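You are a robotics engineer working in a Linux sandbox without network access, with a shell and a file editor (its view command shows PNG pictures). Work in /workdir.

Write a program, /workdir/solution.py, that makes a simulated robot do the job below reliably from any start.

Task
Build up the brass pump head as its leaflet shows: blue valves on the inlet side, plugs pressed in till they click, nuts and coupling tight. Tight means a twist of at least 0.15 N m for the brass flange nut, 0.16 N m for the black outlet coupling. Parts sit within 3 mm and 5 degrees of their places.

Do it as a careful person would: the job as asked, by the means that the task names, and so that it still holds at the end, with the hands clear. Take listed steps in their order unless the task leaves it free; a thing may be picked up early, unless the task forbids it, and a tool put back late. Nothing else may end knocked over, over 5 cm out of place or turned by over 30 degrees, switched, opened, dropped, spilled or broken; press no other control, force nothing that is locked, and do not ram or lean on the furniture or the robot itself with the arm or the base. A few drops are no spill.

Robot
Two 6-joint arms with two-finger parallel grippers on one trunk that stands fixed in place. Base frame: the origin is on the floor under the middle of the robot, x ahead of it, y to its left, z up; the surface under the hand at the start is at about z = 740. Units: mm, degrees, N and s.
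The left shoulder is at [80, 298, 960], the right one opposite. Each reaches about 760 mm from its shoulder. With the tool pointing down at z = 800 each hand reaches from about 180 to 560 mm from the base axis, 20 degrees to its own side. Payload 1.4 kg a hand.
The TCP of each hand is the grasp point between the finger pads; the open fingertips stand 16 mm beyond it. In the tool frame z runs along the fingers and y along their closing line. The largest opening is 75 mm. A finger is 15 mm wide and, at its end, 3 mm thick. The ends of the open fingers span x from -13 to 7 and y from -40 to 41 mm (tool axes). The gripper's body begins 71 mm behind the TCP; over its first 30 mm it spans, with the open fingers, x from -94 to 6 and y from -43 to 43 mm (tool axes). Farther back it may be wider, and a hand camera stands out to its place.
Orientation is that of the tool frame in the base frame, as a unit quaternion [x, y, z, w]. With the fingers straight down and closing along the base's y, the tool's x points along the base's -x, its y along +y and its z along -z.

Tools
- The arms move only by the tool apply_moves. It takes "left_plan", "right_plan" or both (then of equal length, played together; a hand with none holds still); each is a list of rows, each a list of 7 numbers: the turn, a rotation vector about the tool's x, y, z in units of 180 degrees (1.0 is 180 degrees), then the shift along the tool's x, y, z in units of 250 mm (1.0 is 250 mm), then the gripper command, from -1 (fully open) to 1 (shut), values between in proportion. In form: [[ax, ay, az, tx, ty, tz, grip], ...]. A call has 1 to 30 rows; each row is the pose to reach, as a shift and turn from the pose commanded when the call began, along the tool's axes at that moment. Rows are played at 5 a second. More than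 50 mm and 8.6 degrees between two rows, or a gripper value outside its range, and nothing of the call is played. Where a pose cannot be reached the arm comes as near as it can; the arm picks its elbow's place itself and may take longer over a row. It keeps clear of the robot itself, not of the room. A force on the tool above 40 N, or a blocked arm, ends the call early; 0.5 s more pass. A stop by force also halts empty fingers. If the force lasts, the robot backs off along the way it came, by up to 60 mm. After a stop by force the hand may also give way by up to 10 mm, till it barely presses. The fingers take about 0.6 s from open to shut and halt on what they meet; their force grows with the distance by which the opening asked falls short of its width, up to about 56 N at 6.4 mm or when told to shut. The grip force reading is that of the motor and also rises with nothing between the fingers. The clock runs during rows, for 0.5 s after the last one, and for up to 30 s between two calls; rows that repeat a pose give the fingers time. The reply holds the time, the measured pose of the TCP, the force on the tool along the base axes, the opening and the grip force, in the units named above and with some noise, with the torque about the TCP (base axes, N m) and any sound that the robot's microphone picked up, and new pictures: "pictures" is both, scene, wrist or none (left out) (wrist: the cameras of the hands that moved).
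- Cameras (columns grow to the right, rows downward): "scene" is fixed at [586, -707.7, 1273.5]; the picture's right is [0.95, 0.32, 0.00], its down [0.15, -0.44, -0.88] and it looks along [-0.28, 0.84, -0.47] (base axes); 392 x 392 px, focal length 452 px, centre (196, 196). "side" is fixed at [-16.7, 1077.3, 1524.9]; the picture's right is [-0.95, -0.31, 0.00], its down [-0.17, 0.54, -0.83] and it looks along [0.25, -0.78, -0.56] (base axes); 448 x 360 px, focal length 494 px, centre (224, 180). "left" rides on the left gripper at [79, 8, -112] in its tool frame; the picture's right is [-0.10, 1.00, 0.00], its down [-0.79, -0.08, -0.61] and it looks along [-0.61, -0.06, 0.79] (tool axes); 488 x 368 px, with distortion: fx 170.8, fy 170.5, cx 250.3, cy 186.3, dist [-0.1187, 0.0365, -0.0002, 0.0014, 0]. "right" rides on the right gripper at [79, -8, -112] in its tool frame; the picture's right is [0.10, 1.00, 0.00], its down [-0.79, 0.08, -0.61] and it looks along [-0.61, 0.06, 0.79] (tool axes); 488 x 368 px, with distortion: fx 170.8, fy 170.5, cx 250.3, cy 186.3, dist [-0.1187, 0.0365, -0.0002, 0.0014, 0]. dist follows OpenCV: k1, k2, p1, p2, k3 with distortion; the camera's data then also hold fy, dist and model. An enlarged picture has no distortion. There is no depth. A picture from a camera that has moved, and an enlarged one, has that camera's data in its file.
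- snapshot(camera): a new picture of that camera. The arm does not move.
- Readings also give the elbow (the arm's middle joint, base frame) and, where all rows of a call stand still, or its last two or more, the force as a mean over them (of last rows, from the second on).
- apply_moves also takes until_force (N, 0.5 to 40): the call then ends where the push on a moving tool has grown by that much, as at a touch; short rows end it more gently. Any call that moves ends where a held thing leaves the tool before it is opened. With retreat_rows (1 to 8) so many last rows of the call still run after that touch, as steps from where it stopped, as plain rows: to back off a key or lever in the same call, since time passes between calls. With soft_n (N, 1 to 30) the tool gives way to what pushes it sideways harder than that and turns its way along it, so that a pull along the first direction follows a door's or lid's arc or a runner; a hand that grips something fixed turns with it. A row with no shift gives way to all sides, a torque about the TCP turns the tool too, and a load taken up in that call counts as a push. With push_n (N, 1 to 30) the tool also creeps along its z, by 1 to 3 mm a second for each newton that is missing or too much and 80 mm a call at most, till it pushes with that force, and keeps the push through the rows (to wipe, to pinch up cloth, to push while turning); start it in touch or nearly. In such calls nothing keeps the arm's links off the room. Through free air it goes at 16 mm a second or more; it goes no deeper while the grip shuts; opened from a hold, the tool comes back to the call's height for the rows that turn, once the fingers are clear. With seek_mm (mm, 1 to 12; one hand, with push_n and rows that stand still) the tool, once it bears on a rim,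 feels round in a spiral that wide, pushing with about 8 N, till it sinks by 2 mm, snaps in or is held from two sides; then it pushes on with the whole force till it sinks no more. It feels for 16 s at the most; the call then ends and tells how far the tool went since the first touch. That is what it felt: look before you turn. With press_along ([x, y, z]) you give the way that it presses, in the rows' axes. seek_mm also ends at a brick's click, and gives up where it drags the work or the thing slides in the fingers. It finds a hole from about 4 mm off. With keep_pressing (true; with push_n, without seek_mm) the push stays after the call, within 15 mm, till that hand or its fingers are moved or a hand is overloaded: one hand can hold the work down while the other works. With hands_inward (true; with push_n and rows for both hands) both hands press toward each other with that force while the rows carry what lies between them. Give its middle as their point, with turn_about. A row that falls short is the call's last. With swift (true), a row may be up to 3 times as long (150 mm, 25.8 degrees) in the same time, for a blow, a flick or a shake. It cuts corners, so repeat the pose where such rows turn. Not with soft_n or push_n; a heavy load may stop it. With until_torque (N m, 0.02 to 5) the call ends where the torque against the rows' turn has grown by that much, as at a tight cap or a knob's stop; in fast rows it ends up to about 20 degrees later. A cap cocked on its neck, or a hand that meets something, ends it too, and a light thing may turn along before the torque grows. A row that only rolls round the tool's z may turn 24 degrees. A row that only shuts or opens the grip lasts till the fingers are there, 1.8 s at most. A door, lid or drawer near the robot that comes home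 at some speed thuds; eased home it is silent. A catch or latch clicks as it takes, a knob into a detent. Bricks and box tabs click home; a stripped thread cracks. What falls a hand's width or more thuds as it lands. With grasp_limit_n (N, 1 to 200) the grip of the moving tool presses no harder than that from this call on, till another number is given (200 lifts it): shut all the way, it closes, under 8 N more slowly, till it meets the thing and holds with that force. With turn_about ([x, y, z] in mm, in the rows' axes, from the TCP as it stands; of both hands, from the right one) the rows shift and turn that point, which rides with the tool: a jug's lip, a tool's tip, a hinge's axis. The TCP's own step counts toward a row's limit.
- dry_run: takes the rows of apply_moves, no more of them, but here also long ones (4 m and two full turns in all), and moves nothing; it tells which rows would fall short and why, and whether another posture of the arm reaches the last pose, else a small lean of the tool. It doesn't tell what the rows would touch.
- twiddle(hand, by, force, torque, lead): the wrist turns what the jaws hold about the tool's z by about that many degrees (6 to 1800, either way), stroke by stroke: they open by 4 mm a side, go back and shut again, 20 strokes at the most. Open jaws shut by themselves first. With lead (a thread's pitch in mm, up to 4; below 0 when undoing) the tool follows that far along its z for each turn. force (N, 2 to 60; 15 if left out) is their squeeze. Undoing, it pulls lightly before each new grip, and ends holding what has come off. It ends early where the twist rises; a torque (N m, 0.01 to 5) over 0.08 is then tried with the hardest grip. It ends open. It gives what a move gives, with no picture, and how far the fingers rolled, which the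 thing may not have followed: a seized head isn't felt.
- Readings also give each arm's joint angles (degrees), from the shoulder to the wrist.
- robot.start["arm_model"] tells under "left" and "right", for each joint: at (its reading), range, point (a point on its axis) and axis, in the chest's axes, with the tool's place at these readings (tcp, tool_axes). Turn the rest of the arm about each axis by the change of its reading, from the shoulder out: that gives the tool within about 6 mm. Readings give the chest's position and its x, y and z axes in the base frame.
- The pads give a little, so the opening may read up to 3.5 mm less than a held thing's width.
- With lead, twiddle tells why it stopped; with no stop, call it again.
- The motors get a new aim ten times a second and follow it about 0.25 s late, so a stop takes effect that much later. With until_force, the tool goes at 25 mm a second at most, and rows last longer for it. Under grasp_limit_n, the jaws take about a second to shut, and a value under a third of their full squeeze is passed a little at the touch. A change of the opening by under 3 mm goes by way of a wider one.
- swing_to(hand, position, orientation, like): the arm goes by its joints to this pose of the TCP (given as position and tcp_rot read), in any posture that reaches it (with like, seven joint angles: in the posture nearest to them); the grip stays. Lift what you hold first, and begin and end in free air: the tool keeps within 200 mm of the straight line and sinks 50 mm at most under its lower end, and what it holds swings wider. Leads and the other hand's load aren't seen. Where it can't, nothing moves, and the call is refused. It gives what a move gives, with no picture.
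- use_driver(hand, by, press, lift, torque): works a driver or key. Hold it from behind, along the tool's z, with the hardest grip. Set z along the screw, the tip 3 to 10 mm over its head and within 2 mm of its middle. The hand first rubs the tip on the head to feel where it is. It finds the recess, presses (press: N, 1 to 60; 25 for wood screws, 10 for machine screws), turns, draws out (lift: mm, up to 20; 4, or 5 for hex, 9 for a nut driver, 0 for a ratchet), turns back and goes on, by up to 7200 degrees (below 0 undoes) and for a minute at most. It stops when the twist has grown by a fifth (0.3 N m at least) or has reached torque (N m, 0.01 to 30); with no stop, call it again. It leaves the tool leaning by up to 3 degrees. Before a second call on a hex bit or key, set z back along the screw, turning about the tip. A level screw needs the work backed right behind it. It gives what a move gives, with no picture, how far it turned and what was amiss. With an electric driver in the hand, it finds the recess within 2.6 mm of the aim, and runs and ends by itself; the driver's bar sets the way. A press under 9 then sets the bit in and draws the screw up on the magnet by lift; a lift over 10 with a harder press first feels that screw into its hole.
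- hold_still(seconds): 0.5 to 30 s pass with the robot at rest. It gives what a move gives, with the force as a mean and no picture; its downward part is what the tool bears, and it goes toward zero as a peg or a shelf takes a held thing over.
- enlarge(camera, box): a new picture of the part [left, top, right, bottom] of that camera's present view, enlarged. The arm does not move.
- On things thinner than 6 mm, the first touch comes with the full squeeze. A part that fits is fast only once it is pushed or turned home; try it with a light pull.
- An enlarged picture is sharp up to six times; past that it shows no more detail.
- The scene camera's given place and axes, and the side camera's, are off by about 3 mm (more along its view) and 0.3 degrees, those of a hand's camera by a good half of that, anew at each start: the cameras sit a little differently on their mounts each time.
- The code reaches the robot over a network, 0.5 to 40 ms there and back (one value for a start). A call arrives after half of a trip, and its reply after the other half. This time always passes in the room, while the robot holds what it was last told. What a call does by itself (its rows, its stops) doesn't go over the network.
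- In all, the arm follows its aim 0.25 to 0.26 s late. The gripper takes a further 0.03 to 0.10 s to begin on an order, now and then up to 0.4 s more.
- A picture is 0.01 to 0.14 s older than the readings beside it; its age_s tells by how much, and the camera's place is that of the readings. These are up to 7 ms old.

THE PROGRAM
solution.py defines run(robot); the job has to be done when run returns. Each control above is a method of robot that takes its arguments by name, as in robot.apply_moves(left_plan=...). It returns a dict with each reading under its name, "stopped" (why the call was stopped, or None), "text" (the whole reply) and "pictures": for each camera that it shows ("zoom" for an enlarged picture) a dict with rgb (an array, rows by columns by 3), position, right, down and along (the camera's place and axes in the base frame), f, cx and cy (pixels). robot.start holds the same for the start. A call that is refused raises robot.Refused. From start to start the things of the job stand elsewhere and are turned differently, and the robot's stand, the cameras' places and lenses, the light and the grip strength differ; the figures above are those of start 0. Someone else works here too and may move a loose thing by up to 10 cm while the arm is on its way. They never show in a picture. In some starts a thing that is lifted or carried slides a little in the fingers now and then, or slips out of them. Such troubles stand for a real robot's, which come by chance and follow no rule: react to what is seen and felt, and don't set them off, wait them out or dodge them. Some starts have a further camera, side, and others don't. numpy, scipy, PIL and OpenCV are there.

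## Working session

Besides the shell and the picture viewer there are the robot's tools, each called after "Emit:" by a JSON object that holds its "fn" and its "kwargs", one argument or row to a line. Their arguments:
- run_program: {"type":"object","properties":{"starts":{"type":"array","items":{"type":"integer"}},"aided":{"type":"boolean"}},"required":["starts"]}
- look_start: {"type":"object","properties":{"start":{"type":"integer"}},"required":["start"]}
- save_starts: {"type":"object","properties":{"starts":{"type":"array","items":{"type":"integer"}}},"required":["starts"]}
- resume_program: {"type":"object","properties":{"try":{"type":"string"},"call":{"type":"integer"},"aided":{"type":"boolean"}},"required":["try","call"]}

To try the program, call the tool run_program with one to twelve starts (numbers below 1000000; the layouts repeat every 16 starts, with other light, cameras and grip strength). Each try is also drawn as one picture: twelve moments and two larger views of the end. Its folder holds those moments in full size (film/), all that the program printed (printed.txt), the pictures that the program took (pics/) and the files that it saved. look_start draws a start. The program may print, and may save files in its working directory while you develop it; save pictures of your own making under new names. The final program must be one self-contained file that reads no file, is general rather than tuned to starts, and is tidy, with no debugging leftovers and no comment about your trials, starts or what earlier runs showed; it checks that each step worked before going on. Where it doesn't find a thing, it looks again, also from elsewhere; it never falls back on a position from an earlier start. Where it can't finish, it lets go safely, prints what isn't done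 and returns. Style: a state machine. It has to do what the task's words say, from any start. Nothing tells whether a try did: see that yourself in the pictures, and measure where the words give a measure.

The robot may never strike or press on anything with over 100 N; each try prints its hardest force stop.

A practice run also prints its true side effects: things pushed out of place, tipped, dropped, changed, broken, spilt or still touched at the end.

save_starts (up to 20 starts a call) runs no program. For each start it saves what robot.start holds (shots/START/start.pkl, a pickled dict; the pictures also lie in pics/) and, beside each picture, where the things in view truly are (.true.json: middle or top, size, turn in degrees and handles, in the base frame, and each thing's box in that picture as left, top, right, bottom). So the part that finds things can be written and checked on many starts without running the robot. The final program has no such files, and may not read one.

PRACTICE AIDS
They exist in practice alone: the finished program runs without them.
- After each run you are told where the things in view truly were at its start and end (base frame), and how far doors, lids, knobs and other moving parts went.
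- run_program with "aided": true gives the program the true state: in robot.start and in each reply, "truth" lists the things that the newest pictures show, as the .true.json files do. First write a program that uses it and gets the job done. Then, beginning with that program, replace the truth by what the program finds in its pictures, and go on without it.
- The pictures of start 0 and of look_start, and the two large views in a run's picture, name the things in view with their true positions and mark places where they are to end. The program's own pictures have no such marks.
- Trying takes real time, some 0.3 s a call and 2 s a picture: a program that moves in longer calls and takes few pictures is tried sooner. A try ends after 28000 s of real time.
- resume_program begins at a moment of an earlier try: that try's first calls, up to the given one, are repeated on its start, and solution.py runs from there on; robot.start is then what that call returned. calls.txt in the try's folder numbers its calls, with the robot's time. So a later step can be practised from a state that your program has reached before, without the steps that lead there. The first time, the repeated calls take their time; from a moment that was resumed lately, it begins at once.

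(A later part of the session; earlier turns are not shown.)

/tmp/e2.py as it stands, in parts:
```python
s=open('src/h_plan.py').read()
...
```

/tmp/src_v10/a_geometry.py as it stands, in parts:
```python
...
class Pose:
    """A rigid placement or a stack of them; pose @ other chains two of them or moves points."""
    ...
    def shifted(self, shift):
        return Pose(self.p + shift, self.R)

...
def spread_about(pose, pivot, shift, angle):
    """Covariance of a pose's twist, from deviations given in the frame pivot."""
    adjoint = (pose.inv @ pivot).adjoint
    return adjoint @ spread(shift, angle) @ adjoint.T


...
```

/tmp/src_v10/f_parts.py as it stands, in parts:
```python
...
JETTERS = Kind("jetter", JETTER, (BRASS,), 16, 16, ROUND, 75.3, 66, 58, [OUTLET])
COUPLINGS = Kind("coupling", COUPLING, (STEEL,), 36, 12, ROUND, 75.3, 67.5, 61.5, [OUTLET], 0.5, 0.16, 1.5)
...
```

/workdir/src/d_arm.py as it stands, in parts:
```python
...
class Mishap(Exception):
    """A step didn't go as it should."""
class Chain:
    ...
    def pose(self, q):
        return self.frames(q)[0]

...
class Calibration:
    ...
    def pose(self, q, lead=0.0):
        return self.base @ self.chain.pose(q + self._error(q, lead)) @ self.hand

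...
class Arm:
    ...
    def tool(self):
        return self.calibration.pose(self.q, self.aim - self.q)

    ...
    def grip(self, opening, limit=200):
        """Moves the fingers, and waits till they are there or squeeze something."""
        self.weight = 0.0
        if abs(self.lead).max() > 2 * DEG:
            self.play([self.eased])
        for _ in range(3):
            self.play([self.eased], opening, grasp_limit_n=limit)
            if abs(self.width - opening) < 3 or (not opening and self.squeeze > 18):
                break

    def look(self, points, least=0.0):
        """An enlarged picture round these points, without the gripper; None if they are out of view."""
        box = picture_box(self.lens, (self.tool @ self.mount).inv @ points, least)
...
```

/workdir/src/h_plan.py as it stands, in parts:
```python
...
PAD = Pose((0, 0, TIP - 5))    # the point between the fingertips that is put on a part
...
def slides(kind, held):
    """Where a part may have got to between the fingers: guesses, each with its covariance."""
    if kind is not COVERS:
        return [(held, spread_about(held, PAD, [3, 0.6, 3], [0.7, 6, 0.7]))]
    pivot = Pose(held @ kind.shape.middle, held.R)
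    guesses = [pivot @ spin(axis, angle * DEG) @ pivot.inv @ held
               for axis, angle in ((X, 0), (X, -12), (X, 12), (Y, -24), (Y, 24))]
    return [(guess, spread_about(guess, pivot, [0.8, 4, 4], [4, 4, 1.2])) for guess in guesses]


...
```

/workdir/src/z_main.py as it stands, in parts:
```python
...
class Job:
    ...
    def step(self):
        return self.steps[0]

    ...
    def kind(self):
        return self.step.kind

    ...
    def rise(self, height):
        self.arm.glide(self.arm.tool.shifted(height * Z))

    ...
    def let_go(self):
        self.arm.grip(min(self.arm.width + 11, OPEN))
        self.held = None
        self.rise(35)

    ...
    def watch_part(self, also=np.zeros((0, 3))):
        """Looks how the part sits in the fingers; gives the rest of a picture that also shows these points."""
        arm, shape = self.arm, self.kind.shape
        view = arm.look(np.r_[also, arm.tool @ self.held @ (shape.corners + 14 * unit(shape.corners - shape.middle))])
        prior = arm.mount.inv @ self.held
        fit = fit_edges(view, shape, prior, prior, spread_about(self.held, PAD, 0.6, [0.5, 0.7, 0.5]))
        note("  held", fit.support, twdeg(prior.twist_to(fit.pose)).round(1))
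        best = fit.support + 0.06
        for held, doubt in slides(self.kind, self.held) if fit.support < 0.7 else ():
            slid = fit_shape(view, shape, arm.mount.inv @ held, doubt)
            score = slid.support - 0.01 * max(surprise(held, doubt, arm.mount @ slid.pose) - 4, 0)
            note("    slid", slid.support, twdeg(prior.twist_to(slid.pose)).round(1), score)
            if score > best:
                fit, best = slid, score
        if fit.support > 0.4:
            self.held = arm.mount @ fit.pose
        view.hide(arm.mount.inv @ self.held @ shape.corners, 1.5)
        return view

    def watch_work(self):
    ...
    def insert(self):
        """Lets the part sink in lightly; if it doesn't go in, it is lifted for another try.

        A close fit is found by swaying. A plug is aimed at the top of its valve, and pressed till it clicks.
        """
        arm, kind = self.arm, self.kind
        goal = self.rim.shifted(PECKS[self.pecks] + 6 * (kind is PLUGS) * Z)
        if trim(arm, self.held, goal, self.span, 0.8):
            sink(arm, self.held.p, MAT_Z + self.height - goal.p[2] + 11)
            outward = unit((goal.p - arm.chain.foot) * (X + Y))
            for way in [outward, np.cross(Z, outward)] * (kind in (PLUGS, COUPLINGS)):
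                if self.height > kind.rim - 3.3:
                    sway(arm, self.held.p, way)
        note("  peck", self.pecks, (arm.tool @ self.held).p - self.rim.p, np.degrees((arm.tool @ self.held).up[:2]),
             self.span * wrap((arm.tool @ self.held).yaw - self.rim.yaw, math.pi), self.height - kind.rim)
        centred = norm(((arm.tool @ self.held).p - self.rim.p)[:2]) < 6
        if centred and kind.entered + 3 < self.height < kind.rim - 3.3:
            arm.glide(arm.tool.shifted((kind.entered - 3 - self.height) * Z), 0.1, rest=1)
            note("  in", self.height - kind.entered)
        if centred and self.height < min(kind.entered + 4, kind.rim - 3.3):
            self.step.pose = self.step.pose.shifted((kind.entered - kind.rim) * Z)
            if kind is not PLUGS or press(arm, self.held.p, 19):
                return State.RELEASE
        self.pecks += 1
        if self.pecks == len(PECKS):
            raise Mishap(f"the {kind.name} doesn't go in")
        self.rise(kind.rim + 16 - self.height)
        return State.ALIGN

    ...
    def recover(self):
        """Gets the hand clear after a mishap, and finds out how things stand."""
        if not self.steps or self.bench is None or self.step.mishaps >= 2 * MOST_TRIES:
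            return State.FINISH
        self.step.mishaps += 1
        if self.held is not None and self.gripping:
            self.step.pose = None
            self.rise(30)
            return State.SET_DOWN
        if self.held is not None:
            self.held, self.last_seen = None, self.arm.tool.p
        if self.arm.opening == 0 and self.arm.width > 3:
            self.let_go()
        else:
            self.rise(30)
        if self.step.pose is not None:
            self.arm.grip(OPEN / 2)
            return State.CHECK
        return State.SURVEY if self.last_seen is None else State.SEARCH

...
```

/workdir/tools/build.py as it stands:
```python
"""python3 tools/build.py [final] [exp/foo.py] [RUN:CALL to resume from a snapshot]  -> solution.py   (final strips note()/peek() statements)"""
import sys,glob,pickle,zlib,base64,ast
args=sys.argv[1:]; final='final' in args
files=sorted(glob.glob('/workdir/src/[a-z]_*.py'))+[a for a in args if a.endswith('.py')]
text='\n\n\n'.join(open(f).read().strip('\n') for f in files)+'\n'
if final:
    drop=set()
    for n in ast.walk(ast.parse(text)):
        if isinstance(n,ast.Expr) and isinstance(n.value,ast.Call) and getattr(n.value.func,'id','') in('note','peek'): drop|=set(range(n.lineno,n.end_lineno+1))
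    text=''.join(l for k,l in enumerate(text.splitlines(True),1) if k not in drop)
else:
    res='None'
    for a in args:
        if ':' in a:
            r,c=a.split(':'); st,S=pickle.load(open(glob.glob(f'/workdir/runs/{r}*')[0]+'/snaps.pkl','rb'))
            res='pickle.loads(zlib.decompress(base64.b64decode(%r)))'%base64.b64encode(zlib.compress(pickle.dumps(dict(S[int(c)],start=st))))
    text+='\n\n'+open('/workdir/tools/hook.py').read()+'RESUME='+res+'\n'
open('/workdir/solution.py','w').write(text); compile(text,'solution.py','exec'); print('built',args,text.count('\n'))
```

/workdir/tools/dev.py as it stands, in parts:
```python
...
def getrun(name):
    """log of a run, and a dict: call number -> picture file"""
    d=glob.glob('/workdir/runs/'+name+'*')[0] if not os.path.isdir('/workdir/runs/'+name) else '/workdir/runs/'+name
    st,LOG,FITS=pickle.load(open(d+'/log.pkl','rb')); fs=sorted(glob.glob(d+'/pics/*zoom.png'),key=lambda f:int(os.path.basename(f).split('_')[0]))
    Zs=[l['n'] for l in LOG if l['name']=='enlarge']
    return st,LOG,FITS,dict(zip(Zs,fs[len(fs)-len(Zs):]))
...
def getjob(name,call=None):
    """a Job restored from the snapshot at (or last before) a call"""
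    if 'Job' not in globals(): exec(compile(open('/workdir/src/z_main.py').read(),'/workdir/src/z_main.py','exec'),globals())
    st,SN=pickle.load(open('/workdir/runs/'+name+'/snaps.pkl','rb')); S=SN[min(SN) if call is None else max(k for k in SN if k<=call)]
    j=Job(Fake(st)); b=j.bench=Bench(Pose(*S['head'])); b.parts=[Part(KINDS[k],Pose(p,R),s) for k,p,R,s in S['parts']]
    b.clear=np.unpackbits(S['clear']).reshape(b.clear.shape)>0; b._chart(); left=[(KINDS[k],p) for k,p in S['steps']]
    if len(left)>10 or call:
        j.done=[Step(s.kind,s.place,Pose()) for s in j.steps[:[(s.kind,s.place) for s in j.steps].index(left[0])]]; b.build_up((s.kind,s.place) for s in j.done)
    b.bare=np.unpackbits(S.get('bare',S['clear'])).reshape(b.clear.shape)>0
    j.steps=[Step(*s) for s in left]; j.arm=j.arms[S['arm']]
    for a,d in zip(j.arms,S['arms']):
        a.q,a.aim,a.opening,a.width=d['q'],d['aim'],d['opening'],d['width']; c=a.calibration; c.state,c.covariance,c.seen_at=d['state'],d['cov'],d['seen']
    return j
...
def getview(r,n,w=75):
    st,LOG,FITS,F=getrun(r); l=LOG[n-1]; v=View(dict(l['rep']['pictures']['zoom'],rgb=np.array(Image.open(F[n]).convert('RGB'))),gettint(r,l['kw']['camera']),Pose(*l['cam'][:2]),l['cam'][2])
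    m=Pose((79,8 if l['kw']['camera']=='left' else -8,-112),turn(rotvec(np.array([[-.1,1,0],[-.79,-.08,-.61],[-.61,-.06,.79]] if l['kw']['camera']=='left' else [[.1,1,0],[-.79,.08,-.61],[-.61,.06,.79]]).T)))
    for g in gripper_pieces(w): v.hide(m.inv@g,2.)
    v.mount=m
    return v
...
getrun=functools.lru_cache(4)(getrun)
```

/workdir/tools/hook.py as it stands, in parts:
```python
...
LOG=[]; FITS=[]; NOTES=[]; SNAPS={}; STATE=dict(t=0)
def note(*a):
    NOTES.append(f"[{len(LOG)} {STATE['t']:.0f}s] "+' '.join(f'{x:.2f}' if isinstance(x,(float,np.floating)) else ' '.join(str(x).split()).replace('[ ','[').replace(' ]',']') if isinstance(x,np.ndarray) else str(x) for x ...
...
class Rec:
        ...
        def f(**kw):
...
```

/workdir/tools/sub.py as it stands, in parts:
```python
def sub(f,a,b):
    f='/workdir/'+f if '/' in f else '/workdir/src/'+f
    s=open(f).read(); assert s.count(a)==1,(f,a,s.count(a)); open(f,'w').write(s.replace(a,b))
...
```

View /workdir/view/a.png

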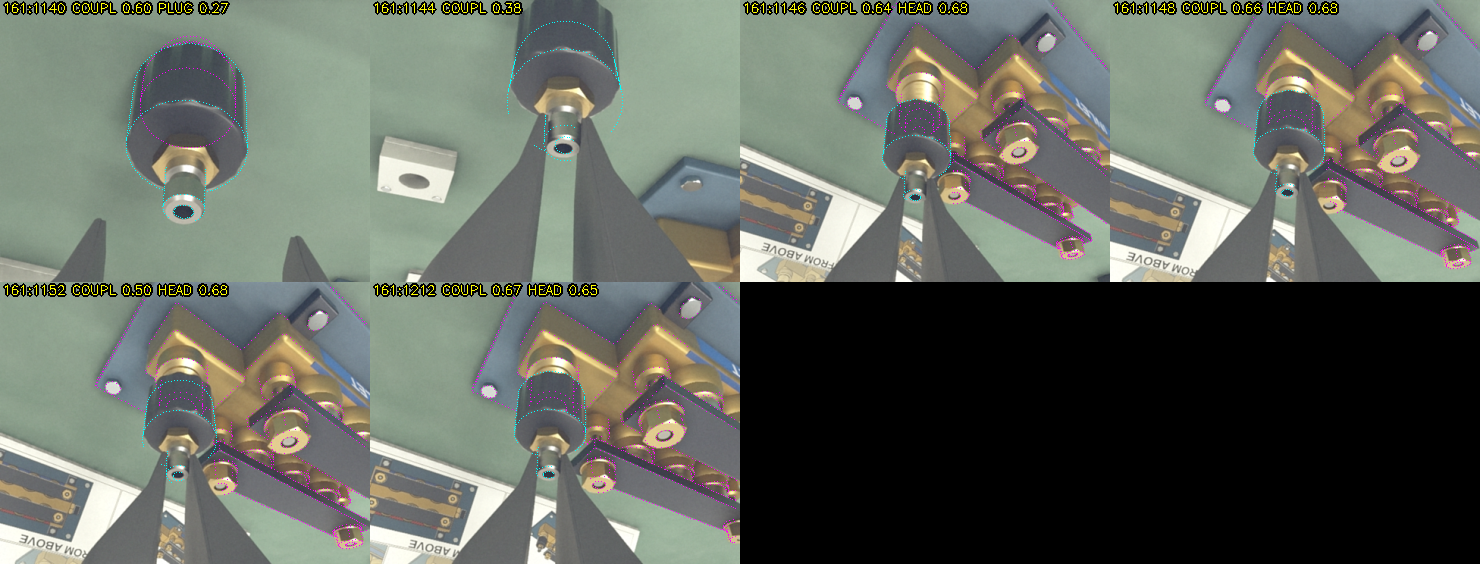

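```bash
cd /workdir && for s in 164 166 167 171; do echo == $s; grep -B7 -A6 "MISHAP.*\(left the tool\|close on the nut\)" runs/032_start$s/notes.txt | cut -c1-140; done; echo; grep -A400 "CHOOSE nut" runs/032_start163/notes.txt | grep -v trim | head -50 | cut -c1-140
```

```text
== 164
[983 1701s]   seated 0.77 185 [0.24 0.29 0.47]
[983 1701s] CHOOSE nut (27.0, -76.0)
[983 1701s] ENGAGE
[983 1701s]   strokes right [10. 124.82 -55.18] 4.28
[988 1712s]   seated 0.71 173 [-0.21 -0.05 0.29]
[991 1717s]   start [-0.4 -0. 0.2] 21.00
[993 1723s]    >> apply_moves stopped in row 10 (right hand): the held thing left the tool; the commanded pose is now the measured one
[994 1724s] MISHAP the right arm was stopped: stopped in row 10 (right hand): the held thing left the tool; the commanded pose is now the me
[994 1724s] RECOVER
[997 1727s]   sight 0.71 367 [-0.06 -0.78 1.06]
[997 1727s]   seated 0.73 169 [0.02 0. 1.19]
[997 1727s] ENGAGE
[997 1727s]   strokes right [10. 124.82 -55.18] 3.97
[999 1732s]   seated 0.72 180 [0.15 0.01 0.05]
[1002 1737s]   start [0.1 -1.4 1.2] 20.80
[1004 1742s]    >> apply_moves stopped in row 3 (right hand): the held thing left the tool; the commanded pose is now the measured one
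[1005 1743s] MISHAP the right arm was stopped: stopped in row 3 (right hand): the held thing left the tool; the commanded pose is now the me
[1005 1743s] RECOVER
[1008 1746s]   sight 0.70 323 [0.85 -1.18 0.77]
[1008 1746s]   seated 0.70 191 [0.07 -0.15 0.89]
[1008 1746s] ENGAGE
[1008 1746s]   strokes right [10. 129.82 -50.18] 3.97
[1010 1750s]   seated 0.76 179 [0.24 0.01 0.06]
== 166
[494 808s] CHOOSE nut (-27.0, 76.0)
[494 808s]   plan right 7.14 [19. 71. 50. 32. -43. -52.] lean 50
[494 808s] APPROACH
[498 810s]   identify nut 0.80 [580.5 -20.1 746.9] tilt 0 heading -35
[498 810s]   plan right 7.20 [19. 73. 48. 35. -44. -54.] lean 50
[498 810s] GRASP
[499 816s]   down [5.81 2.86 5.77]
[500 817s] MISHAP the fingers didn't close on the nut
[500 817s] RECOVER
[501 818s] SEARCH
[505 822s]   identify nut 0.81 [590.7 -28.6 746.9] tilt 0 heading -16
[505 822s] CHOOSE nut (-27.0, 76.0)
[505 822s]   plan left 6.67 [-23. 67. 60. 14. 40. 41.] lean 50
[505 822s] APPROACH
--
[900 1586s]   TW 82.74 5.00 17.80 0.50 24.69
[901 1587s]   TW 81.24 5.00 17.80 0.50 24.66
[902 1588s]   TW 79.78 5.00 17.80 0.50 24.76
[903 1589s]   TW 78.42 5.00 17.80 0.48 24.63
[904 1590s]   TW 76.84 5.00 17.50 0.49 24.73
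[905 1591s]   TW 75.36 5.00 17.50 0.45 24.86
[906 1592s]    >> apply_moves stopped in row 2 (left hand): the held thing left the tool; the commanded pose is now the measured one
[907 1592s] MISHAP the left arm was stopped: stopped in row 2 (left hand): the held thing left the tool; the commanded pose is now the measu
[907 1592s] RECOVER
[910 1595s]   seated 0.75 169 [0.14 0.27 0.97]
[910 1595s] ENGAGE
[910 1595s]   strokes left [20. 60.48 -119.52] 4.30
[912 1600s]   seated 0.74 174 [0.1 -0.13 0.43]
[915 1604s]   start [-0.5 0. 0.4] 19.50
== 167
[586 966s]    >> apply_moves stops so far: 1
[587 968s]    >> apply_moves stops so far: 1
[587 968s]   stroke 1 False 120.62 [1.8 0. -5.7] 18.10 [0.12 0.13 0.15]
[588 969s]    >> apply_moves stops so far: 1
[589 970s]    >> apply_moves stops so far: 1
[590 975s]    >> apply_moves stops so far: 1
[591 977s]    >> apply_moves stops so far: 1
[591 977s] MISHAP the fingers didn't close on the nut
[591 977s] RECOVER
[592 979s]    >> apply_moves stops so far: 1
[593 980s]    >> apply_moves stops so far: 1
[594 981s]    >> apply_moves stops so far: 1
[595 981s]   sight 0.63 378 [-1.74 -0.35 -0.45]
[595 981s]   seated 0.72 165 [-0.08 0.03 7.01]
== 171
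[393 589s] APPROACH
[399 599s]   identify cover 0.77 [374.2 -54.8 755.2] tilt 0 heading 0
[399 599s]   plan right 6.04 [37. 36. 109. 20. -16. -51.] lean 20
[399 599s] GRASP
[402 608s]   down [-1.24 0.75 1.68]
[403 609s]   width 29.80
[404 611s]    >> apply_moves stopped in row 7 (right hand): the held thing left the tool; the commanded pose is now the measured one
[405 612s] MISHAP the right arm was stopped: stopped in row 7 (right hand): the held thing left the tool; the commanded pose is now the meas
[405 612s] RECOVER
[406 614s] SEARCH
[410 616s]   identify cover 0.77 [374.4 -54.8 754.9] tilt 0 heading 0
[410 616s] CHOOSE cover (-27.0, 0)
[410 616s]   plan right 6.07 [37. 36. 109. 20. -16. -51.] lean 20
[410 616s] APPROACH
--
[929 1611s]   start [1.3 1.3 2.9] 17.90
[931 1615s]   stroke 9 False 1034.12 [1.9 -1.6 2.3] 17.90 [0.11 0.08 0.09]
[935 1623s]   start [1.6 1.2 0.7] 18.20
[937 1628s]   stroke 10 False 1154.10 [2.4 -1.5 0.2] 18.10 [0.1 0.1 0.09]
[941 1633s]   seated 0.78 167 [0.01 -0.06 4.06]
[942 1635s]   start [1.8 1. 1.] 18.10
[944 1640s]   stroke 11 False 1274.42 [1.7 -2. 0.6] 17.90 [0.08 0.06 0.11]
[949 1648s] MISHAP the fingers didn't close on the nut
[949 1648s] RECOVER
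[952 1650s]   sight 0.67 257 [-1.64 -1.17 -0.21]
[952 1650s]   seated 0.76 159 [0.02 -0.06 3.68]
[952 1650s] ENGAGE
[952 1650s]   strokes left [30. 32.85 -87.15] 5.18
[954 1652s]   seated 0.76 164 [0.12 -0.28 3.75]

[402 611s] CHOOSE nut (-27.0, -76.0)
[402 611s]   plan right 4.51 [32. 20. 140. 20. 2. -92.] lean 0
[402 611s] APPROACH
[406 616s]   identify nut 0.71 [304.1 -210.5 746.8] tilt 0 heading 2
[406 616s]   plan right 4.09 [32. 21. 138. 21. 2. -89.] lean 0
[406 616s] GRASP
[407 622s]   down [-1.83 -1.36 0.22]
[408 623s]   width 20.80
[410 625s]   held 0.18 [0.4 -0.2 -0.1 0.4 0.3 0.]
[410 625s]     slid 0.35 [-2.8 4.5 2.5 29.1 16.6 -0.2] 0.07
[410 625s] CARRY
[412 629s]   held 0.26 [1.2 -0.2 -0.5 0.3 0.2 0.]
[412 629s]     slid 0.48 [-0.6 1.6 10.7 27.3 16.4 0.2] 0.07
[414 632s]   held 0.57 [-1.8 3.1 2.1 0. 0.2 -0.1]
[414 632s]     slid 0.53 [-0.4 1.4 11.1 24.5 14.4 0.1] 0.18
[416 636s]   peck 0 [-0.35 -0.01 -2.58] [1.49 0.88] -0.00 -2.58
[419 640s]   held 0.54 [0.1 0.2 -0.1 0.4 0.1 0.2]
[419 640s]     slid 0.55 [-0.3 0.8 -0.9 1.2 0.5 0.3] 0.55
[422 645s]   peck 1 [1.72 1.28 2.65] [-0.64 -0.32] -0.00 2.65
[425 648s]   held 0.54 [-0. 0.1 -0.1 0.3 0. 0.2]
[425 648s]     slid 0.54 [-0.4 0.6 -1.1 0.4 0. 0.3] 0.54
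[428 654s]   peck 2 [2.31 0.75 2.13] [-0.55 -0.06] -0.00 2.13
[431 657s]   held 0.53 [-0.1 0. 0. 0.3 0. 0.2]
[431 657s]     slid 0.52 [-0.2 0.2 -0.2 0.8 0.1 0.3] 0.52
[437 668s]   peck 3 [0.97 2.39 2.52] [-0.1 -0.36] -0.00 2.52
[440 671s]   held 0.55 [0.1 0.1 -0.1 0.3 -0.1 0.2]
[440 671s]     slid 0.55 [-0.1 0.4 -0.8 0.5 -0.2 0.3] 0.55
[446 682s]   peck 4 [-0.09 0.07 -3.13] [0.38 0.52] -0.00 -3.13
[449 685s]   held 0.55 [-0.1 0.1 0. 0.2 -0.1 0.2]
[449 685s]     slid 0.55 [-0.1 0.3 -0.2 1.1 0.2 0.5] 0.55
[452 691s]   peck 5 [0.21 -0.09 -3.02] [0.22 0.51] -0.00 -3.02
[455 694s]   held 0.57 [-0. -0.1 -0.1 0.1 -0.1 0.2]
[455 694s]     slid 0.57 [-0.1 0.2 -0.4 0.4 -0.1 0.3] 0.57
[457 698s]   peck 6 [4.37 1.65 2.36] [-1.05 0.07] -0.00 2.36
[460 701s]   held 0.56 [0. 0.1 -0.1 0.1 -0.1 0.2]
[460 701s]     slid 0.56 [-0.2 0.4 -1.1 -0.4 -0.4 0.5] 0.56
[463 706s]   peck 7 [2.2 2.38 2.24] [-0.5 -0.18] -0.00 2.24
[466 709s]   held 0.55 [0. 0. 0. -0. -0.2 0.3]
[466 709s]     slid 0.55 [0.1 0. -0.1 -0.4 -0.5 0.4] 0.55
[469 715s]   peck 8 [-1.87 2.13 2.17] [0.72 -0.04] -0.00 2.17
[472 718s]   held 0.54 [0. 0. -0. 0.2 -0. 0.2]
[472 718s]     slid 0.55 [0. 0. 0.2 1. 0.4 0.4] 0.55
[478 729s]   peck 9 [-0.15 -0.33 -3.45] [0.39 0.72] -0.00 -3.45
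[482 732s]   seated 0.73 182 [0.15 0.09 8.93]
[482 732s] ENGAGE
[482 732s]   strokes right [0. 110.38 -69.62] 3.59
[485 737s]   seated 0.73 180 [0.67 0.36 7.66]
[487 741s]   start [0.4 -0.2 0.3] 19.50
[489 747s]   stroke 1 False 160.37 [-0.9 -0.2 0.2] 18.20 [0.03 -0.34 0.06]
[493 756s]   start [0.7 -0.4 -1.] 21.80
```

```bash
cd /workdir && grep -m3 -B6 "stops so far" runs/032_start167/notes.txt | cut -c1-200 | head -12; cat > /tmp/e.py <<'E'
from sub import *
sub('src/h_plan.py','''        return [(held, spread_about(held, PAD, [3, 0.6, 3], [0.7, 6, 0.7]))]
''','''        by_nipple = [held @ Pose((kind.tip + 10 - kind.shape.height) * Z)] * (kind is COUPLINGS)
        return [(guess, spread_about(guess, PAD, [3, 0.6, 3], [0.7, 6, 0.7])) for guess in [held] + by_nipple]
''')
sub('src/z_main.py','''            self.held = arm.mount @ fit.pose
''','''            self.held = arm.mount @ fit.pose
        elif not self.gripping:
            raise Mishap(f"the {self.kind.name} has slipped")
''')
sub('src/z_main.py','''        if self.held is not None and self.gripping:
            self.step.pose = None''','''        holding = self.arm.opening == 0 and self.arm.width > 3
        if self.held is not None and holding:
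            self.step.pose = None''')
sub('src/z_main.py','''        if self.arm.opening == 0 and self.arm.width > 3:
            self.let_go()''','''        if holding:
            self.let_go()''')
sub('src/z_main.py','''(kind.entered - 3 - self.height)''','''(kind.entered - 1.5 - self.height)''')
sub('src/d_arm.py','''(not opening and self.squeeze > 18):
                break
''','''(not opening and self.squeeze > 18):
                return
        if opening > self.width:    # fingers that can't open mustn't wedge themselves in
            self.opening = max(self.width - 0.5, 1)
''')
E
./py /tmp/e.py; cat > /tmp/t2.py <<'E'
from dev import *
r='032_start161'; st,LOG,FITS,FF=getrun(r)
for n in (1144,1146):
    v=getview(r,n,17); 
    print([ (f[0],f[1]) if False else type(f) for f in FITS[:1]])
    break
print(type(FITS), FITS[0] if isinstance(FITS,list) else list(FITS.items())[0])
E
./py /tmp/t2.py 2>&1 | cut -c1-600; cat tools/pick.py
```

```text
[300 454s]     slid 0.52 [0.8 -0.4 -0.2 -0.1 -0.1 -0.] 0.52
[300 454s]   trim [1.37 -1.93 -0.] [-0.08 1.82 1.05 -0.47 -0.83 0.58]
[301 457s]   trim [0.04 0.76 -0.] [-0.07 1.07 -0.24 1.53 -0.61 0.36]
[303 462s]   peck 0 [-1.48 1.59 -6.81] [0.33 -0.3] -0.00 -6.81
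[304 463s]   press 4 47.80 
[305 464s]   press 7 45.72 
[306 466s]    >> apply_moves heard: snap | stops so far: 1 | stopped in row 3 (left hand): the arm was blocked; the commanded pose is now the measured one
[307 467s]    >> swing_to stops so far: 1
[307 467s]   press 10 47.51 snap
[308 468s]    >> apply_moves stops so far: 1
[<class 'dict'>]
<class 'list'> {'n': 3, 'name': 'HEAD', 'pix': array([[191.83, 308.38],
       [195.79, 307.54],
       [199.75, 306.7 ],
       ...,
       [196.93, 156.48],
       [197.19, 155.48],
       [196.84, 154.46]], shape=(1033, 2), dtype=float32), 'support': np.float64(0.7609812891032183), 'count': 1033, 'pose': (array([  95.21,  127.52, 1328.83]), array([[ 0.92, -0.39,  0.  ],
       [-0.13, -0.31, -0.94],
       [ 0.37,  0.86, -0.34]])), 'prior': (array([ 102.01,  130.76, 1311.55]), array([[ 0.96,  0.29,  0.  ],
       [ 0.1 , -0.33, -0.94],
       [-0.28,  0.9 , -0.34]])), 'cov': array([[455.16,   8.07,  -3.95,  -0.  ,  -0.02,  -0.03],
       [  8.07, 419.69,  18.25,   0.02,   0.  ,  -0.01],
       [ -3.95,  18.25,  47.98,   0.03,   0.01,   0.  ],
       [ -0.  ,   0.02,   0.03,   0.  ,   0.  ,   0.  ],
       [ -0.02,   0.  ,   0.01,   0.  ,   0.  ,  -0.  ],
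       [ -0.03,  -0.01,   0.  ,   0.  ,  -0.  ,   0.07]]), 'cam': (array([  -59.5, -1038.9,  1311.2]), array([[ 0.92, -0.13,  0.37],
       [-0.39, -0.31,  0.87],
       [ 0.  , -0.94, -0.34]])), 'hidden': array([137,  80,  78,  71,  13,  10,  26,  10,   0,   0,   0,  13,  73,  72,  68,  82,   0,   0,   1, 136,   0,   0,   1, 136,   8,   0,   0,   0,   0, 126,  40,  40, 250,   0,   0,   3,  38,  73,
        68,  65,  84, 120,   1, 237, 193,  49,   1,   0,   0,   0, 131,  32, 237,  95, 122,  53,  60,   6, 114,   9, 114,   9, 114,   9, 114,   9, 114,   9, 114,   9, 114,   9, 114,   9, 114,   9,
       114,   9, 114,   9, 114,   9, 114,   9, 114,   9, 114,   9, 114,   9, 114,   9, 114,   9, 114,   9, 114,   9, 114,   9, 114,   9, 114,   9, 114,   9, 114,   9, 114,   9, 114,   9, 114,   9,
       114,   9, 114,   9, 114,   9, 114,   9, 114,   9, 114,   9, 114,   9, 114,   9, 114,   9, 114,   9, 114,   9, 114,   9, 114,   9, 114,   9, 114,   9, 114,   9, 114,   9, 114,   9, 114,   9,
       114,   9, 114,   9, 114,   9, 114,   9, 114,   9, 114,   9, 114,   9, 114,   9, 114,   9, 114,   9, 114,   9, 114,   9, 114,   9, 114,   9, 114,   9, 114,   9, 114,   9, 114,   9, 114,   9,
       114,   9, 114,   9, 114,   9, 114,   9, 114,   9, 114,   9, 114,   9, 114,   9, 114,   9, 114,   9, 114,   9, 114,   9, 114,   9, 114,   9, 114,   9, 114,   9, 114,   9, 114,   9, 114,   9,
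       114,   9, 114,   9, 114,   9, 114,   9, 114,   9, 114,   9, 114,   9, 114,   9, 114,   9, 114,   9, 114,   9, 114,   9, 114,   9, 114,   9, 114,   9, 114,   9, 114,   9, 114,   9, 114,   9,
       114,   9, 114,   9, 114,   9, 114,   9, 114,   9, 114,   9, 114,   9, 114,   9, 114,   9, 114,   9, 114,   9, 114,   9, 114,   9, 114,   9, 114,   9, 114,   9, 114,   9, 114,   9, 114,   9,
       114,   9, 114,   9, 114,   9, 114,   9, 114,   9, 114,   9, 114,   9, 114,   9, 114,   9, 114,   9, 114,   9, 114,   9, 114,   9, 114,   9, 114,   9, 114,   9, 114,   9, 114,   9, 114,   9,
       114,   9, 114,   9, 114,   9, 114,   9, 114,   9, 114,   9, 114,   9, 114,   9, 114,   9, 114,   9, 114,   9, 114,   9, 114,   9, 114,   9, 114,   9, 114,   9, 114,   9, 114,   9, 114,   9,
       114,   9, 114,   9, 114,   9, 114,   9, 114,   9, 114,   9, 114,   9, 114,   9, 114,   9, 114,   9, 114,   9, 114,   9, 114,   9, 114,   9, 114,   9, 114,   9, 114,   9, 114,   9, 114,   9,
       114,   9, 114,   9, 114,   9, 114,   9, 114,   9, 114,   9, 114,   9, 114,   9, 114,   9, 114,   9, 114,   9, 114,   9, 114,   9, 114,   9, 114,   9, 114,   9, 114,   9, 114,   9, 114,   9,
       114,   9, 114,   9, 114,   9, 114,   9, 114,   9, 114,   9, 114,   9, 114,   9, 114,   9, 114,   9, 114,   9, 114,   9, 114,   9, 114,   9, 114,   9, 114,   9, 114,   9, 114,   9, 114,   9,
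       114,   9, 114,   9, 114,   9, 114,   9, 114,   9, 114,   9, 114,   9, 114,   9, 114,   9, 114,   9, 114,   9, 114,   9, 114,   9, 114,   9, 114,   9, 114,   9, 114,   9, 114,   9, 114,   9,
       114,   9, 114,   9, 114,   9, 114,   9, 114,   9, 114,   9, 114,   9, 114,   9, 114,   9, 114,   9, 114,   9, 114,   9, 114,   9, 114,   9, 114,   9, 114,   9, 114,   9, 114,   9, 114,   9,
       114,   9, 114,   9, 114,   9, 114,   9, 114,   9, 114,   9, 114,   9, 114,   9, 114,   9, 114,   9, 114,   9, 114,   9, 114,   9, 114,   9, 114,   9, 114,   9, 114,   9, 114,   9, 114,   9,
       114,   9, 114,   9, 114,   9, 114,   9, 114,   9, 114,   9, 114,   9, 114,   9, 114,   9, 114,   9, 114,   9, 114,   9, 114,   9, 114,   9, 114,   9, 114,   9, 114,   9, 114,   9, 114,   9,
       114,   9, 114,   9, 114,   9, 114,   9, 114,   9, 114,   9, 114,   9, 114,   9, 114,   9, 114,   9, 114,   9, 114,   9, 114,   9, 114,   9, 114,   9, 114,   9, 114,   9, 114,   9, 114,   9,
       114,   9, 114,   9, 114,   9, 114,   9, 114,   9, 114,   9, 114,   9, 114,   9, 114,   9, 114,   9, 114,   9, 114,   9, 114,   9, 114,   9, 114,   9, 114,   9, 114,   9, 114,   9, 114,   9,
       114,   9, 114,   9, 114,   9, 114,   9, 114,   9, 114,   9, 114,   9, 114,   9, 114,   9, 114,   9, 114,   9, 114,   9, 114,   9, 114,   9, 114,   9, 114,   9, 114,   9, 114,   9, 114,   9,
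       114,   9, 114,   9, 114,   9, 114,   9, 114,   9, 114,   9, 114,   9, 114,   9, 114,   9, 114,   9, 114,   9, 114,   9, 114,   9, 114,   9, 114,   9, 114,   9, 114,   9, 114,   9, 114,   9,
       114,   9, 114,   9, 114,   9, 114,   9, 114,   9, 114,   9, 114,   9, 114,   9, 114,   9, 114,   9, 114,   9, 114,   9, 114,   9, 114,   9, 114,   9, 114,   9, 114,   9, 114,   9, 114,   9,
       114,   9, 114,   9, 114,   9,   3,  94, 252,   1, 137, 185,  66, 166, 204,   0,   0,   0,   0,  73,  69,  78,  68, 174,  66,  96, 130], dtype=uint8)}
"""./py tools/pick.py OUT cols size RUN:n,n,n ...: chosen enlarged pictures with their fits"""
from dev import *
out,cols,size=sys.argv[1],int(sys.argv[2]),int(sys.argv[3]); ims=[]
for arg in sys.argv[4:]:
    r,ns=arg.split(':'); r=r if '_' in r else os.path.basename(sorted(glob.glob(f'runs/*_start{r}'))[-1]); st,LOG,FITS,FF=getrun(r)
    for n in map(int,ns.split(',')):
        n=max(k for k in FF if k<=n); im=np.array(Image.open(FF[n]).convert('RGB')); k=size/max(im.shape[:2])
        im=cv2.resize(((im/255.)**.75*255).astype(np.uint8),None,fx=k,fy=k,interpolation=cv2.INTER_AREA if k<1 else cv2.INTER_CUBIC)
        F=sorted((x for x in FITS if x['n']==n),key=lambda x:(x['name']=='HEAD',-x['support']))[:3]
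        for x,c in list(zip(F,[(0,255,255),(255,0,255),(255,128,0)]))[::-1]:
            for p in x['pix']:
                u=((p+.5)*k-.5).round().astype(int)
                if 0<=u[0]<im.shape[1] and 0<=u[1]<im.shape[0]: im[u[1],u[0]]=c
        ims.append(label(im,f"{r[9:]}:{n} "+' '.join(f"{x['name'][:5]} {x['support']:.2f}" for x in F)))
tile(ims,f'view/{out}.png',cols)
```

```bash
cd /workdir && cat > exp/x14.py <<'E'
CAP=420
_init=Job.__init__
def _i(j,r):
    _init(j,r); j.steps=[s for s in j.steps if s.kind in (JETTERS,COUPLINGS)]; j.faked=False
Job.__init__=_i
_shut=Job.shut
def _s(j,limit=200):
    if j.kind is COUPLINGS and not j.faked and j.plan.part.upright:
        j.faked=True; z=j.arm.tool.p[2]; j.rise(27); j.arm.grip(0); j.plan.part.pose=j.plan.part.pose.shifted((j.arm.tool.p[2]-z)*Z); note('  FAKE',j.arm.width)
    else: _shut(j,limit)
Job.shut=_s
def _c(j): print('got it'); return None
Job.engage=_c
E
python3 tools/build.py exp/x14.py
```

```text
built ['exp/x14.py'] 2286
```

Emit:
{"fn": "run_program", "kwargs": {
  "starts": [161,154,164,167]
}}

```text
start 161: the program ran to its end; ended at 146 s after 123 calls; force stops 0; side effects: none; picture: runs/033_start161/film.png
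truly, at the start (base frame, mm): blue check valve middle [292.0, 180.0, 755.0], turned -65.0 degrees; blue check valve middle [506.0, 234.0, 755.0], turned 75.0 degrees; blue check valve middle [629.0, 142.0, 755.0], turned -62.0 degrees; black valve cover middle [288.0, 3.0, 752.0], turned -86.0 degrees; red check valve middle [557.0, 195.0, 755.0], turned 131.0 degrees; red check valve middle [621.0, 376.0, 755.0], turned -159.0 degrees; red check valve middle [390.0, 154.0, 755.0], turned -58.0 degrees; black valve cover middle [374.0, 16.0, 756.0], turned -82.0 degrees; large jetter middle [532.0, -195.0, 753.0], turned -74.0 degrees; valve plug middle [682.0, 302.0, 750.0], turned -109.0 degrees; valve plug middle [332.0, 248.0, 750.0], turned -141.0 degrees; valve plug middle [621.0, 42.0, 750.0], turned -143.0 degrees; brass flange nut middle [448.0, -194.0, 747.0], turned -160.0 degrees; brass flange nut middle [326.0, -132.0, 747.0], turned 69.0 degrees; valve plug middle [483.0, 348.0, 750.0], turned -165.0 degrees; valve plug middle [277.0, 344.0, 750.0], turned -129.0 degrees
truly, at the end (base frame, mm): blue check valve middle [292.0, 180.0, 755.0], turned -65.0 degrees; blue check valve middle [506.0, 234.0, 755.0], turned 75.0 degrees; blue check valve middle [629.0, 142.0, 755.0], turned -62.0 degrees; black valve cover middle [288.0, 3.0, 752.0], turned -86.0 degrees; red check valve middle [557.0, 195.0, 755.0], turned 131.0 degrees; red check valve middle [621.0, 376.0, 755.0], turned -159.0 degrees; red check valve middle [390.0, 154.0, 755.0], turned -58.0 degrees; black valve cover middle [374.0, 16.0, 756.0], turned -82.0 degrees; large jetter middle [505.0, -95.0, 811.0], turned -41.0 degrees; valve plug middle [682.0, 302.0, 750.0], turned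 -109.0 degrees; valve plug middle [332.0, 248.0, 750.0], turned -141.0 degrees; valve plug middle [621.0, 42.0, 750.0], turned -143.0 degrees; brass flange nut middle [448.0, -194.0, 747.0], turned -160.0 degrees; brass flange nut middle [326.0, -132.0, 747.0], turned 69.0 degrees; valve plug middle [483.0, 348.0, 750.0], turned -165.0 degrees; valve plug middle [277.0, 344.0, 750.0], turned -129.0 degrees
APPROACH: the jetter doesn't lie as it did
got it
calls 123 sim 146 real 208 cpu 54

start 154: the program ran to its end; ended at 155 s after 119 calls; force stops 0; side effects: none; picture: runs/033_start154/film.png
truly, at the start (base frame, mm): blue check valve middle [269.0, 255.0, 755.0], turned -7.0 degrees; blue check valve middle [544.0, 381.0, 755.0], turned 26.0 degrees; blue check valve middle [656.0, 217.0, 755.0], turned 6.0 degrees; black valve cover middle [291.0, 13.0, 753.0], turned -85.0 degrees; red check valve middle [430.0, 242.0, 755.0], turned -42.0 degrees; red check valve middle [511.0, 210.0, 755.0], turned 159.0 degrees; red check valve middle [402.0, 298.0, 755.0], turned 55.0 degrees; black valve cover middle [390.0, -1.0, 756.0], turned -86.0 degrees; large jetter middle [385.0, -151.0, 753.0], turned -103.0 degrees; valve plug middle [599.0, 193.0, 750.0], turned -76.0 degrees; valve plug middle [620.0, 126.0, 750.0], turned -110.0 degrees; valve plug middle [521.0, 324.0, 750.0], turned 7.0 degrees; brass flange nut middle [590.0, -261.0, 747.0], turned -47.0 degrees; brass flange nut middle [332.0, -214.0, 747.0], turned -59.0 degrees; valve plug middle [676.0, 388.0, 750.0], turned 129.0 degrees; valve plug middle [469.0, 333.0, 750.0], turned 156.0 degrees
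truly, at the end (base frame, mm): blue check valve middle [269.0, 255.0, 755.0], turned -7.0 degrees; blue check valve middle [544.0, 381.0, 755.0], turned 26.0 degrees; blue check valve middle [656.0, 217.0, 755.0], turned 6.0 degrees; black valve cover middle [291.0, 13.0, 753.0], turned -85.0 degrees; red check valve middle [430.0, 242.0, 755.0], turned -42.0 degrees; red check valve middle [511.0, 210.0, 755.0], turned 159.0 degrees; red check valve middle [402.0, 298.0, 755.0], turned 55.0 degrees; black valve cover middle [390.0, -1.0, 756.0], turned -86.0 degrees; large jetter middle [505.0, -96.0, 811.0], turned -112.0 degrees; valve plug middle [599.0, 193.0, 750.0], turned -76.0 degrees; valve plug middle [620.0, 126.0, 750.0], turned -110.0 degrees; valve plug middle [521.0, 324.0, 750.0], turned 7.0 degrees; brass flange nut middle [590.0, -261.0, 747.0], turned -47.0 degrees; brass flange nut middle [332.0, -214.0, 747.0], turned -59.0 degrees; valve plug middle [676.0, 388.0, 750.0], turned 129.0 degrees; valve plug middle [469.0, 333.0, 750.0], turned 156.0 degrees
got it
calls 119 sim 154 real 203 cpu 43

start 164: the program ran to its end; ended at 124 s after 102 calls; force stops 0; side effects: none; picture: runs/033_start164/film.png
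truly, at the start (base frame, mm): blue check valve middle [376.0, 333.0, 755.0], turned -149.0 degrees; blue check valve middle [207.0, 160.0, 755.0], turned -144.0 degrees; blue check valve middle [589.0, 284.0, 755.0], turned 60.0 degrees; black valve cover middle [220.0, 18.0, 756.0], turned -90.0 degrees; red check valve middle [271.0, 162.0, 755.0], turned -116.0 degrees; red check valve middle [194.0, 291.0, 755.0], turned -104.0 degrees; red check valve middle [435.0, 362.0, 755.0], turned -175.0 degrees; black valve cover middle [288.0, 16.0, 756.0], turned -94.0 degrees; large jetter middle [276.0, -188.0, 753.0], turned -176.0 degrees; valve plug middle [288.0, 216.0, 750.0], turned -72.0 degrees; valve plug middle [351.0, 239.0, 750.0], turned 43.0 degrees; valve plug middle [450.0, 294.0, 750.0], turned -76.0 degrees; brass flange nut middle [542.0, -70.0, 747.0], turned 37.0 degrees; brass flange nut middle [274.0, -234.0, 747.0], turned -97.0 degrees; valve plug middle [470.0, 219.0, 750.0], turned 159.0 degrees; valve plug middle [502.0, -20.0, 750.0], turned -11.0 degrees
truly, at the end (base frame, mm): blue check valve middle [376.0, 333.0, 755.0], turned -149.0 degrees; blue check valve middle [207.0, 160.0, 755.0], turned -144.0 degrees; blue check valve middle [589.0, 284.0, 755.0], turned 60.0 degrees; black valve cover middle [220.0, 18.0, 756.0], turned -90.0 degrees; red check valve middle [271.0, 162.0, 755.0], turned -116.0 degrees; red check valve middle [194.0, 291.0, 755.0], turned -104.0 degrees; red check valve middle [435.0, 362.0, 755.0], turned -175.0 degrees; black valve cover middle [288.0, 16.0, 756.0], turned -94.0 degrees; large jetter middle [405.0, -95.0, 811.0], turned 170.0 degrees; valve plug middle [288.0, 216.0, 750.0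], turned -72.0 degrees; valve plug middle [351.0, 239.0, 750.0], turned 43.0 degrees; valve plug middle [450.0, 294.0, 750.0], turned -76.0 degrees; brass flange nut middle [542.0, -70.0, 747.0], turned 37.0 degrees; brass flange nut middle [274.0, -234.0, 747.0], turned -97.0 degrees; valve plug middle [470.0, 219.0, 750.0], turned 159.0 degrees; valve plug middle [502.0, -20.0, 750.0], turned -11.0 degrees
got it
calls 102 sim 124 real 171 cpu 42

start 167: the program ran to its end; ended at 131 s after 101 calls; force stops 0; side effects: none; picture: runs/033_start167/film.png
truly, at the start (base frame, mm): blue check valve middle [465.0, 192.0, 755.0], turned -1.0 degrees; blue check valve middle [436.0, 54.0, 755.0], turned 158.0 degrees; blue check valve middle [506.0, 110.0, 755.0], turned -76.0 degrees; black valve cover middle [380.0, -72.0, 756.0], turned -90.0 degrees; red check valve middle [340.0, 156.0, 755.0], turned 157.0 degrees; red check valve middle [642.0, 131.0, 755.0], turned 77.0 degrees; red check valve middle [321.0, -150.0, 755.0], turned 13.0 degrees; black valve cover middle [430.0, -82.0, 756.0], turned -90.0 degrees; large jetter middle [360.0, -325.0, 753.0], turned -178.0 degrees; valve plug middle [431.0, 103.0, 750.0], turned -130.0 degrees; valve plug middle [691.0, 15.0, 750.0], turned 86.0 degrees; valve plug middle [364.0, 68.0, 750.0], turned 61.0 degrees; brass flange nut middle [584.0, -280.0, 747.0], turned 48.0 degrees; brass flange nut middle [679.0, -183.0, 747.0], turned 23.0 degrees; valve plug middle [688.0, 234.0, 750.0], turned 63.0 degrees; valve plug middle [396.0, 176.0, 750.0], turned 43.0 degrees
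truly, at the end (base frame, mm): blue check valve middle [465.0, 192.0, 755.0], turned -1.0 degrees; blue check valve middle [436.0, 54.0, 755.0], turned 158.0 degrees; blue check valve middle [506.0, 110.0, 755.0], turned -76.0 degrees; black valve cover middle [380.0, -72.0, 756.0], turned -90.0 degrees; red check valve middle [340.0, 156.0, 755.0], turned 157.0 degrees; red check valve middle [642.0, 131.0, 755.0], turned 77.0 degrees; red check valve middle [321.0, -150.0, 755.0], turned 13.0 degrees; black valve cover middle [430.0, -82.0, 756.0], turned -90.0 degrees; large jetter middle [555.0, -195.0, 811.0], turned -118.0 degrees; valve plug middle [431.0, 103.0, 750.0], turned -130.0 degrees; valve plug middle [691.0, 15.0, 750.0], turned 86.0 degrees; valve plug middle [364.0, 68.0, 750.0], turned 61.0 degrees; brass flange nut middle [584.0, -280.0, 747.0], turned 48.0 degrees; brass flange nut middle [679.0, -183.0, 747.0], turned 23.0 degrees; valve plug middle [688.0, 234.0, 750.0], turned 63.0 degrees; valve plug middle [396.0, 176.0, 750.0], turned 43.0 degrees
got it
calls 101 sim 130 real 178 cpu 40
```

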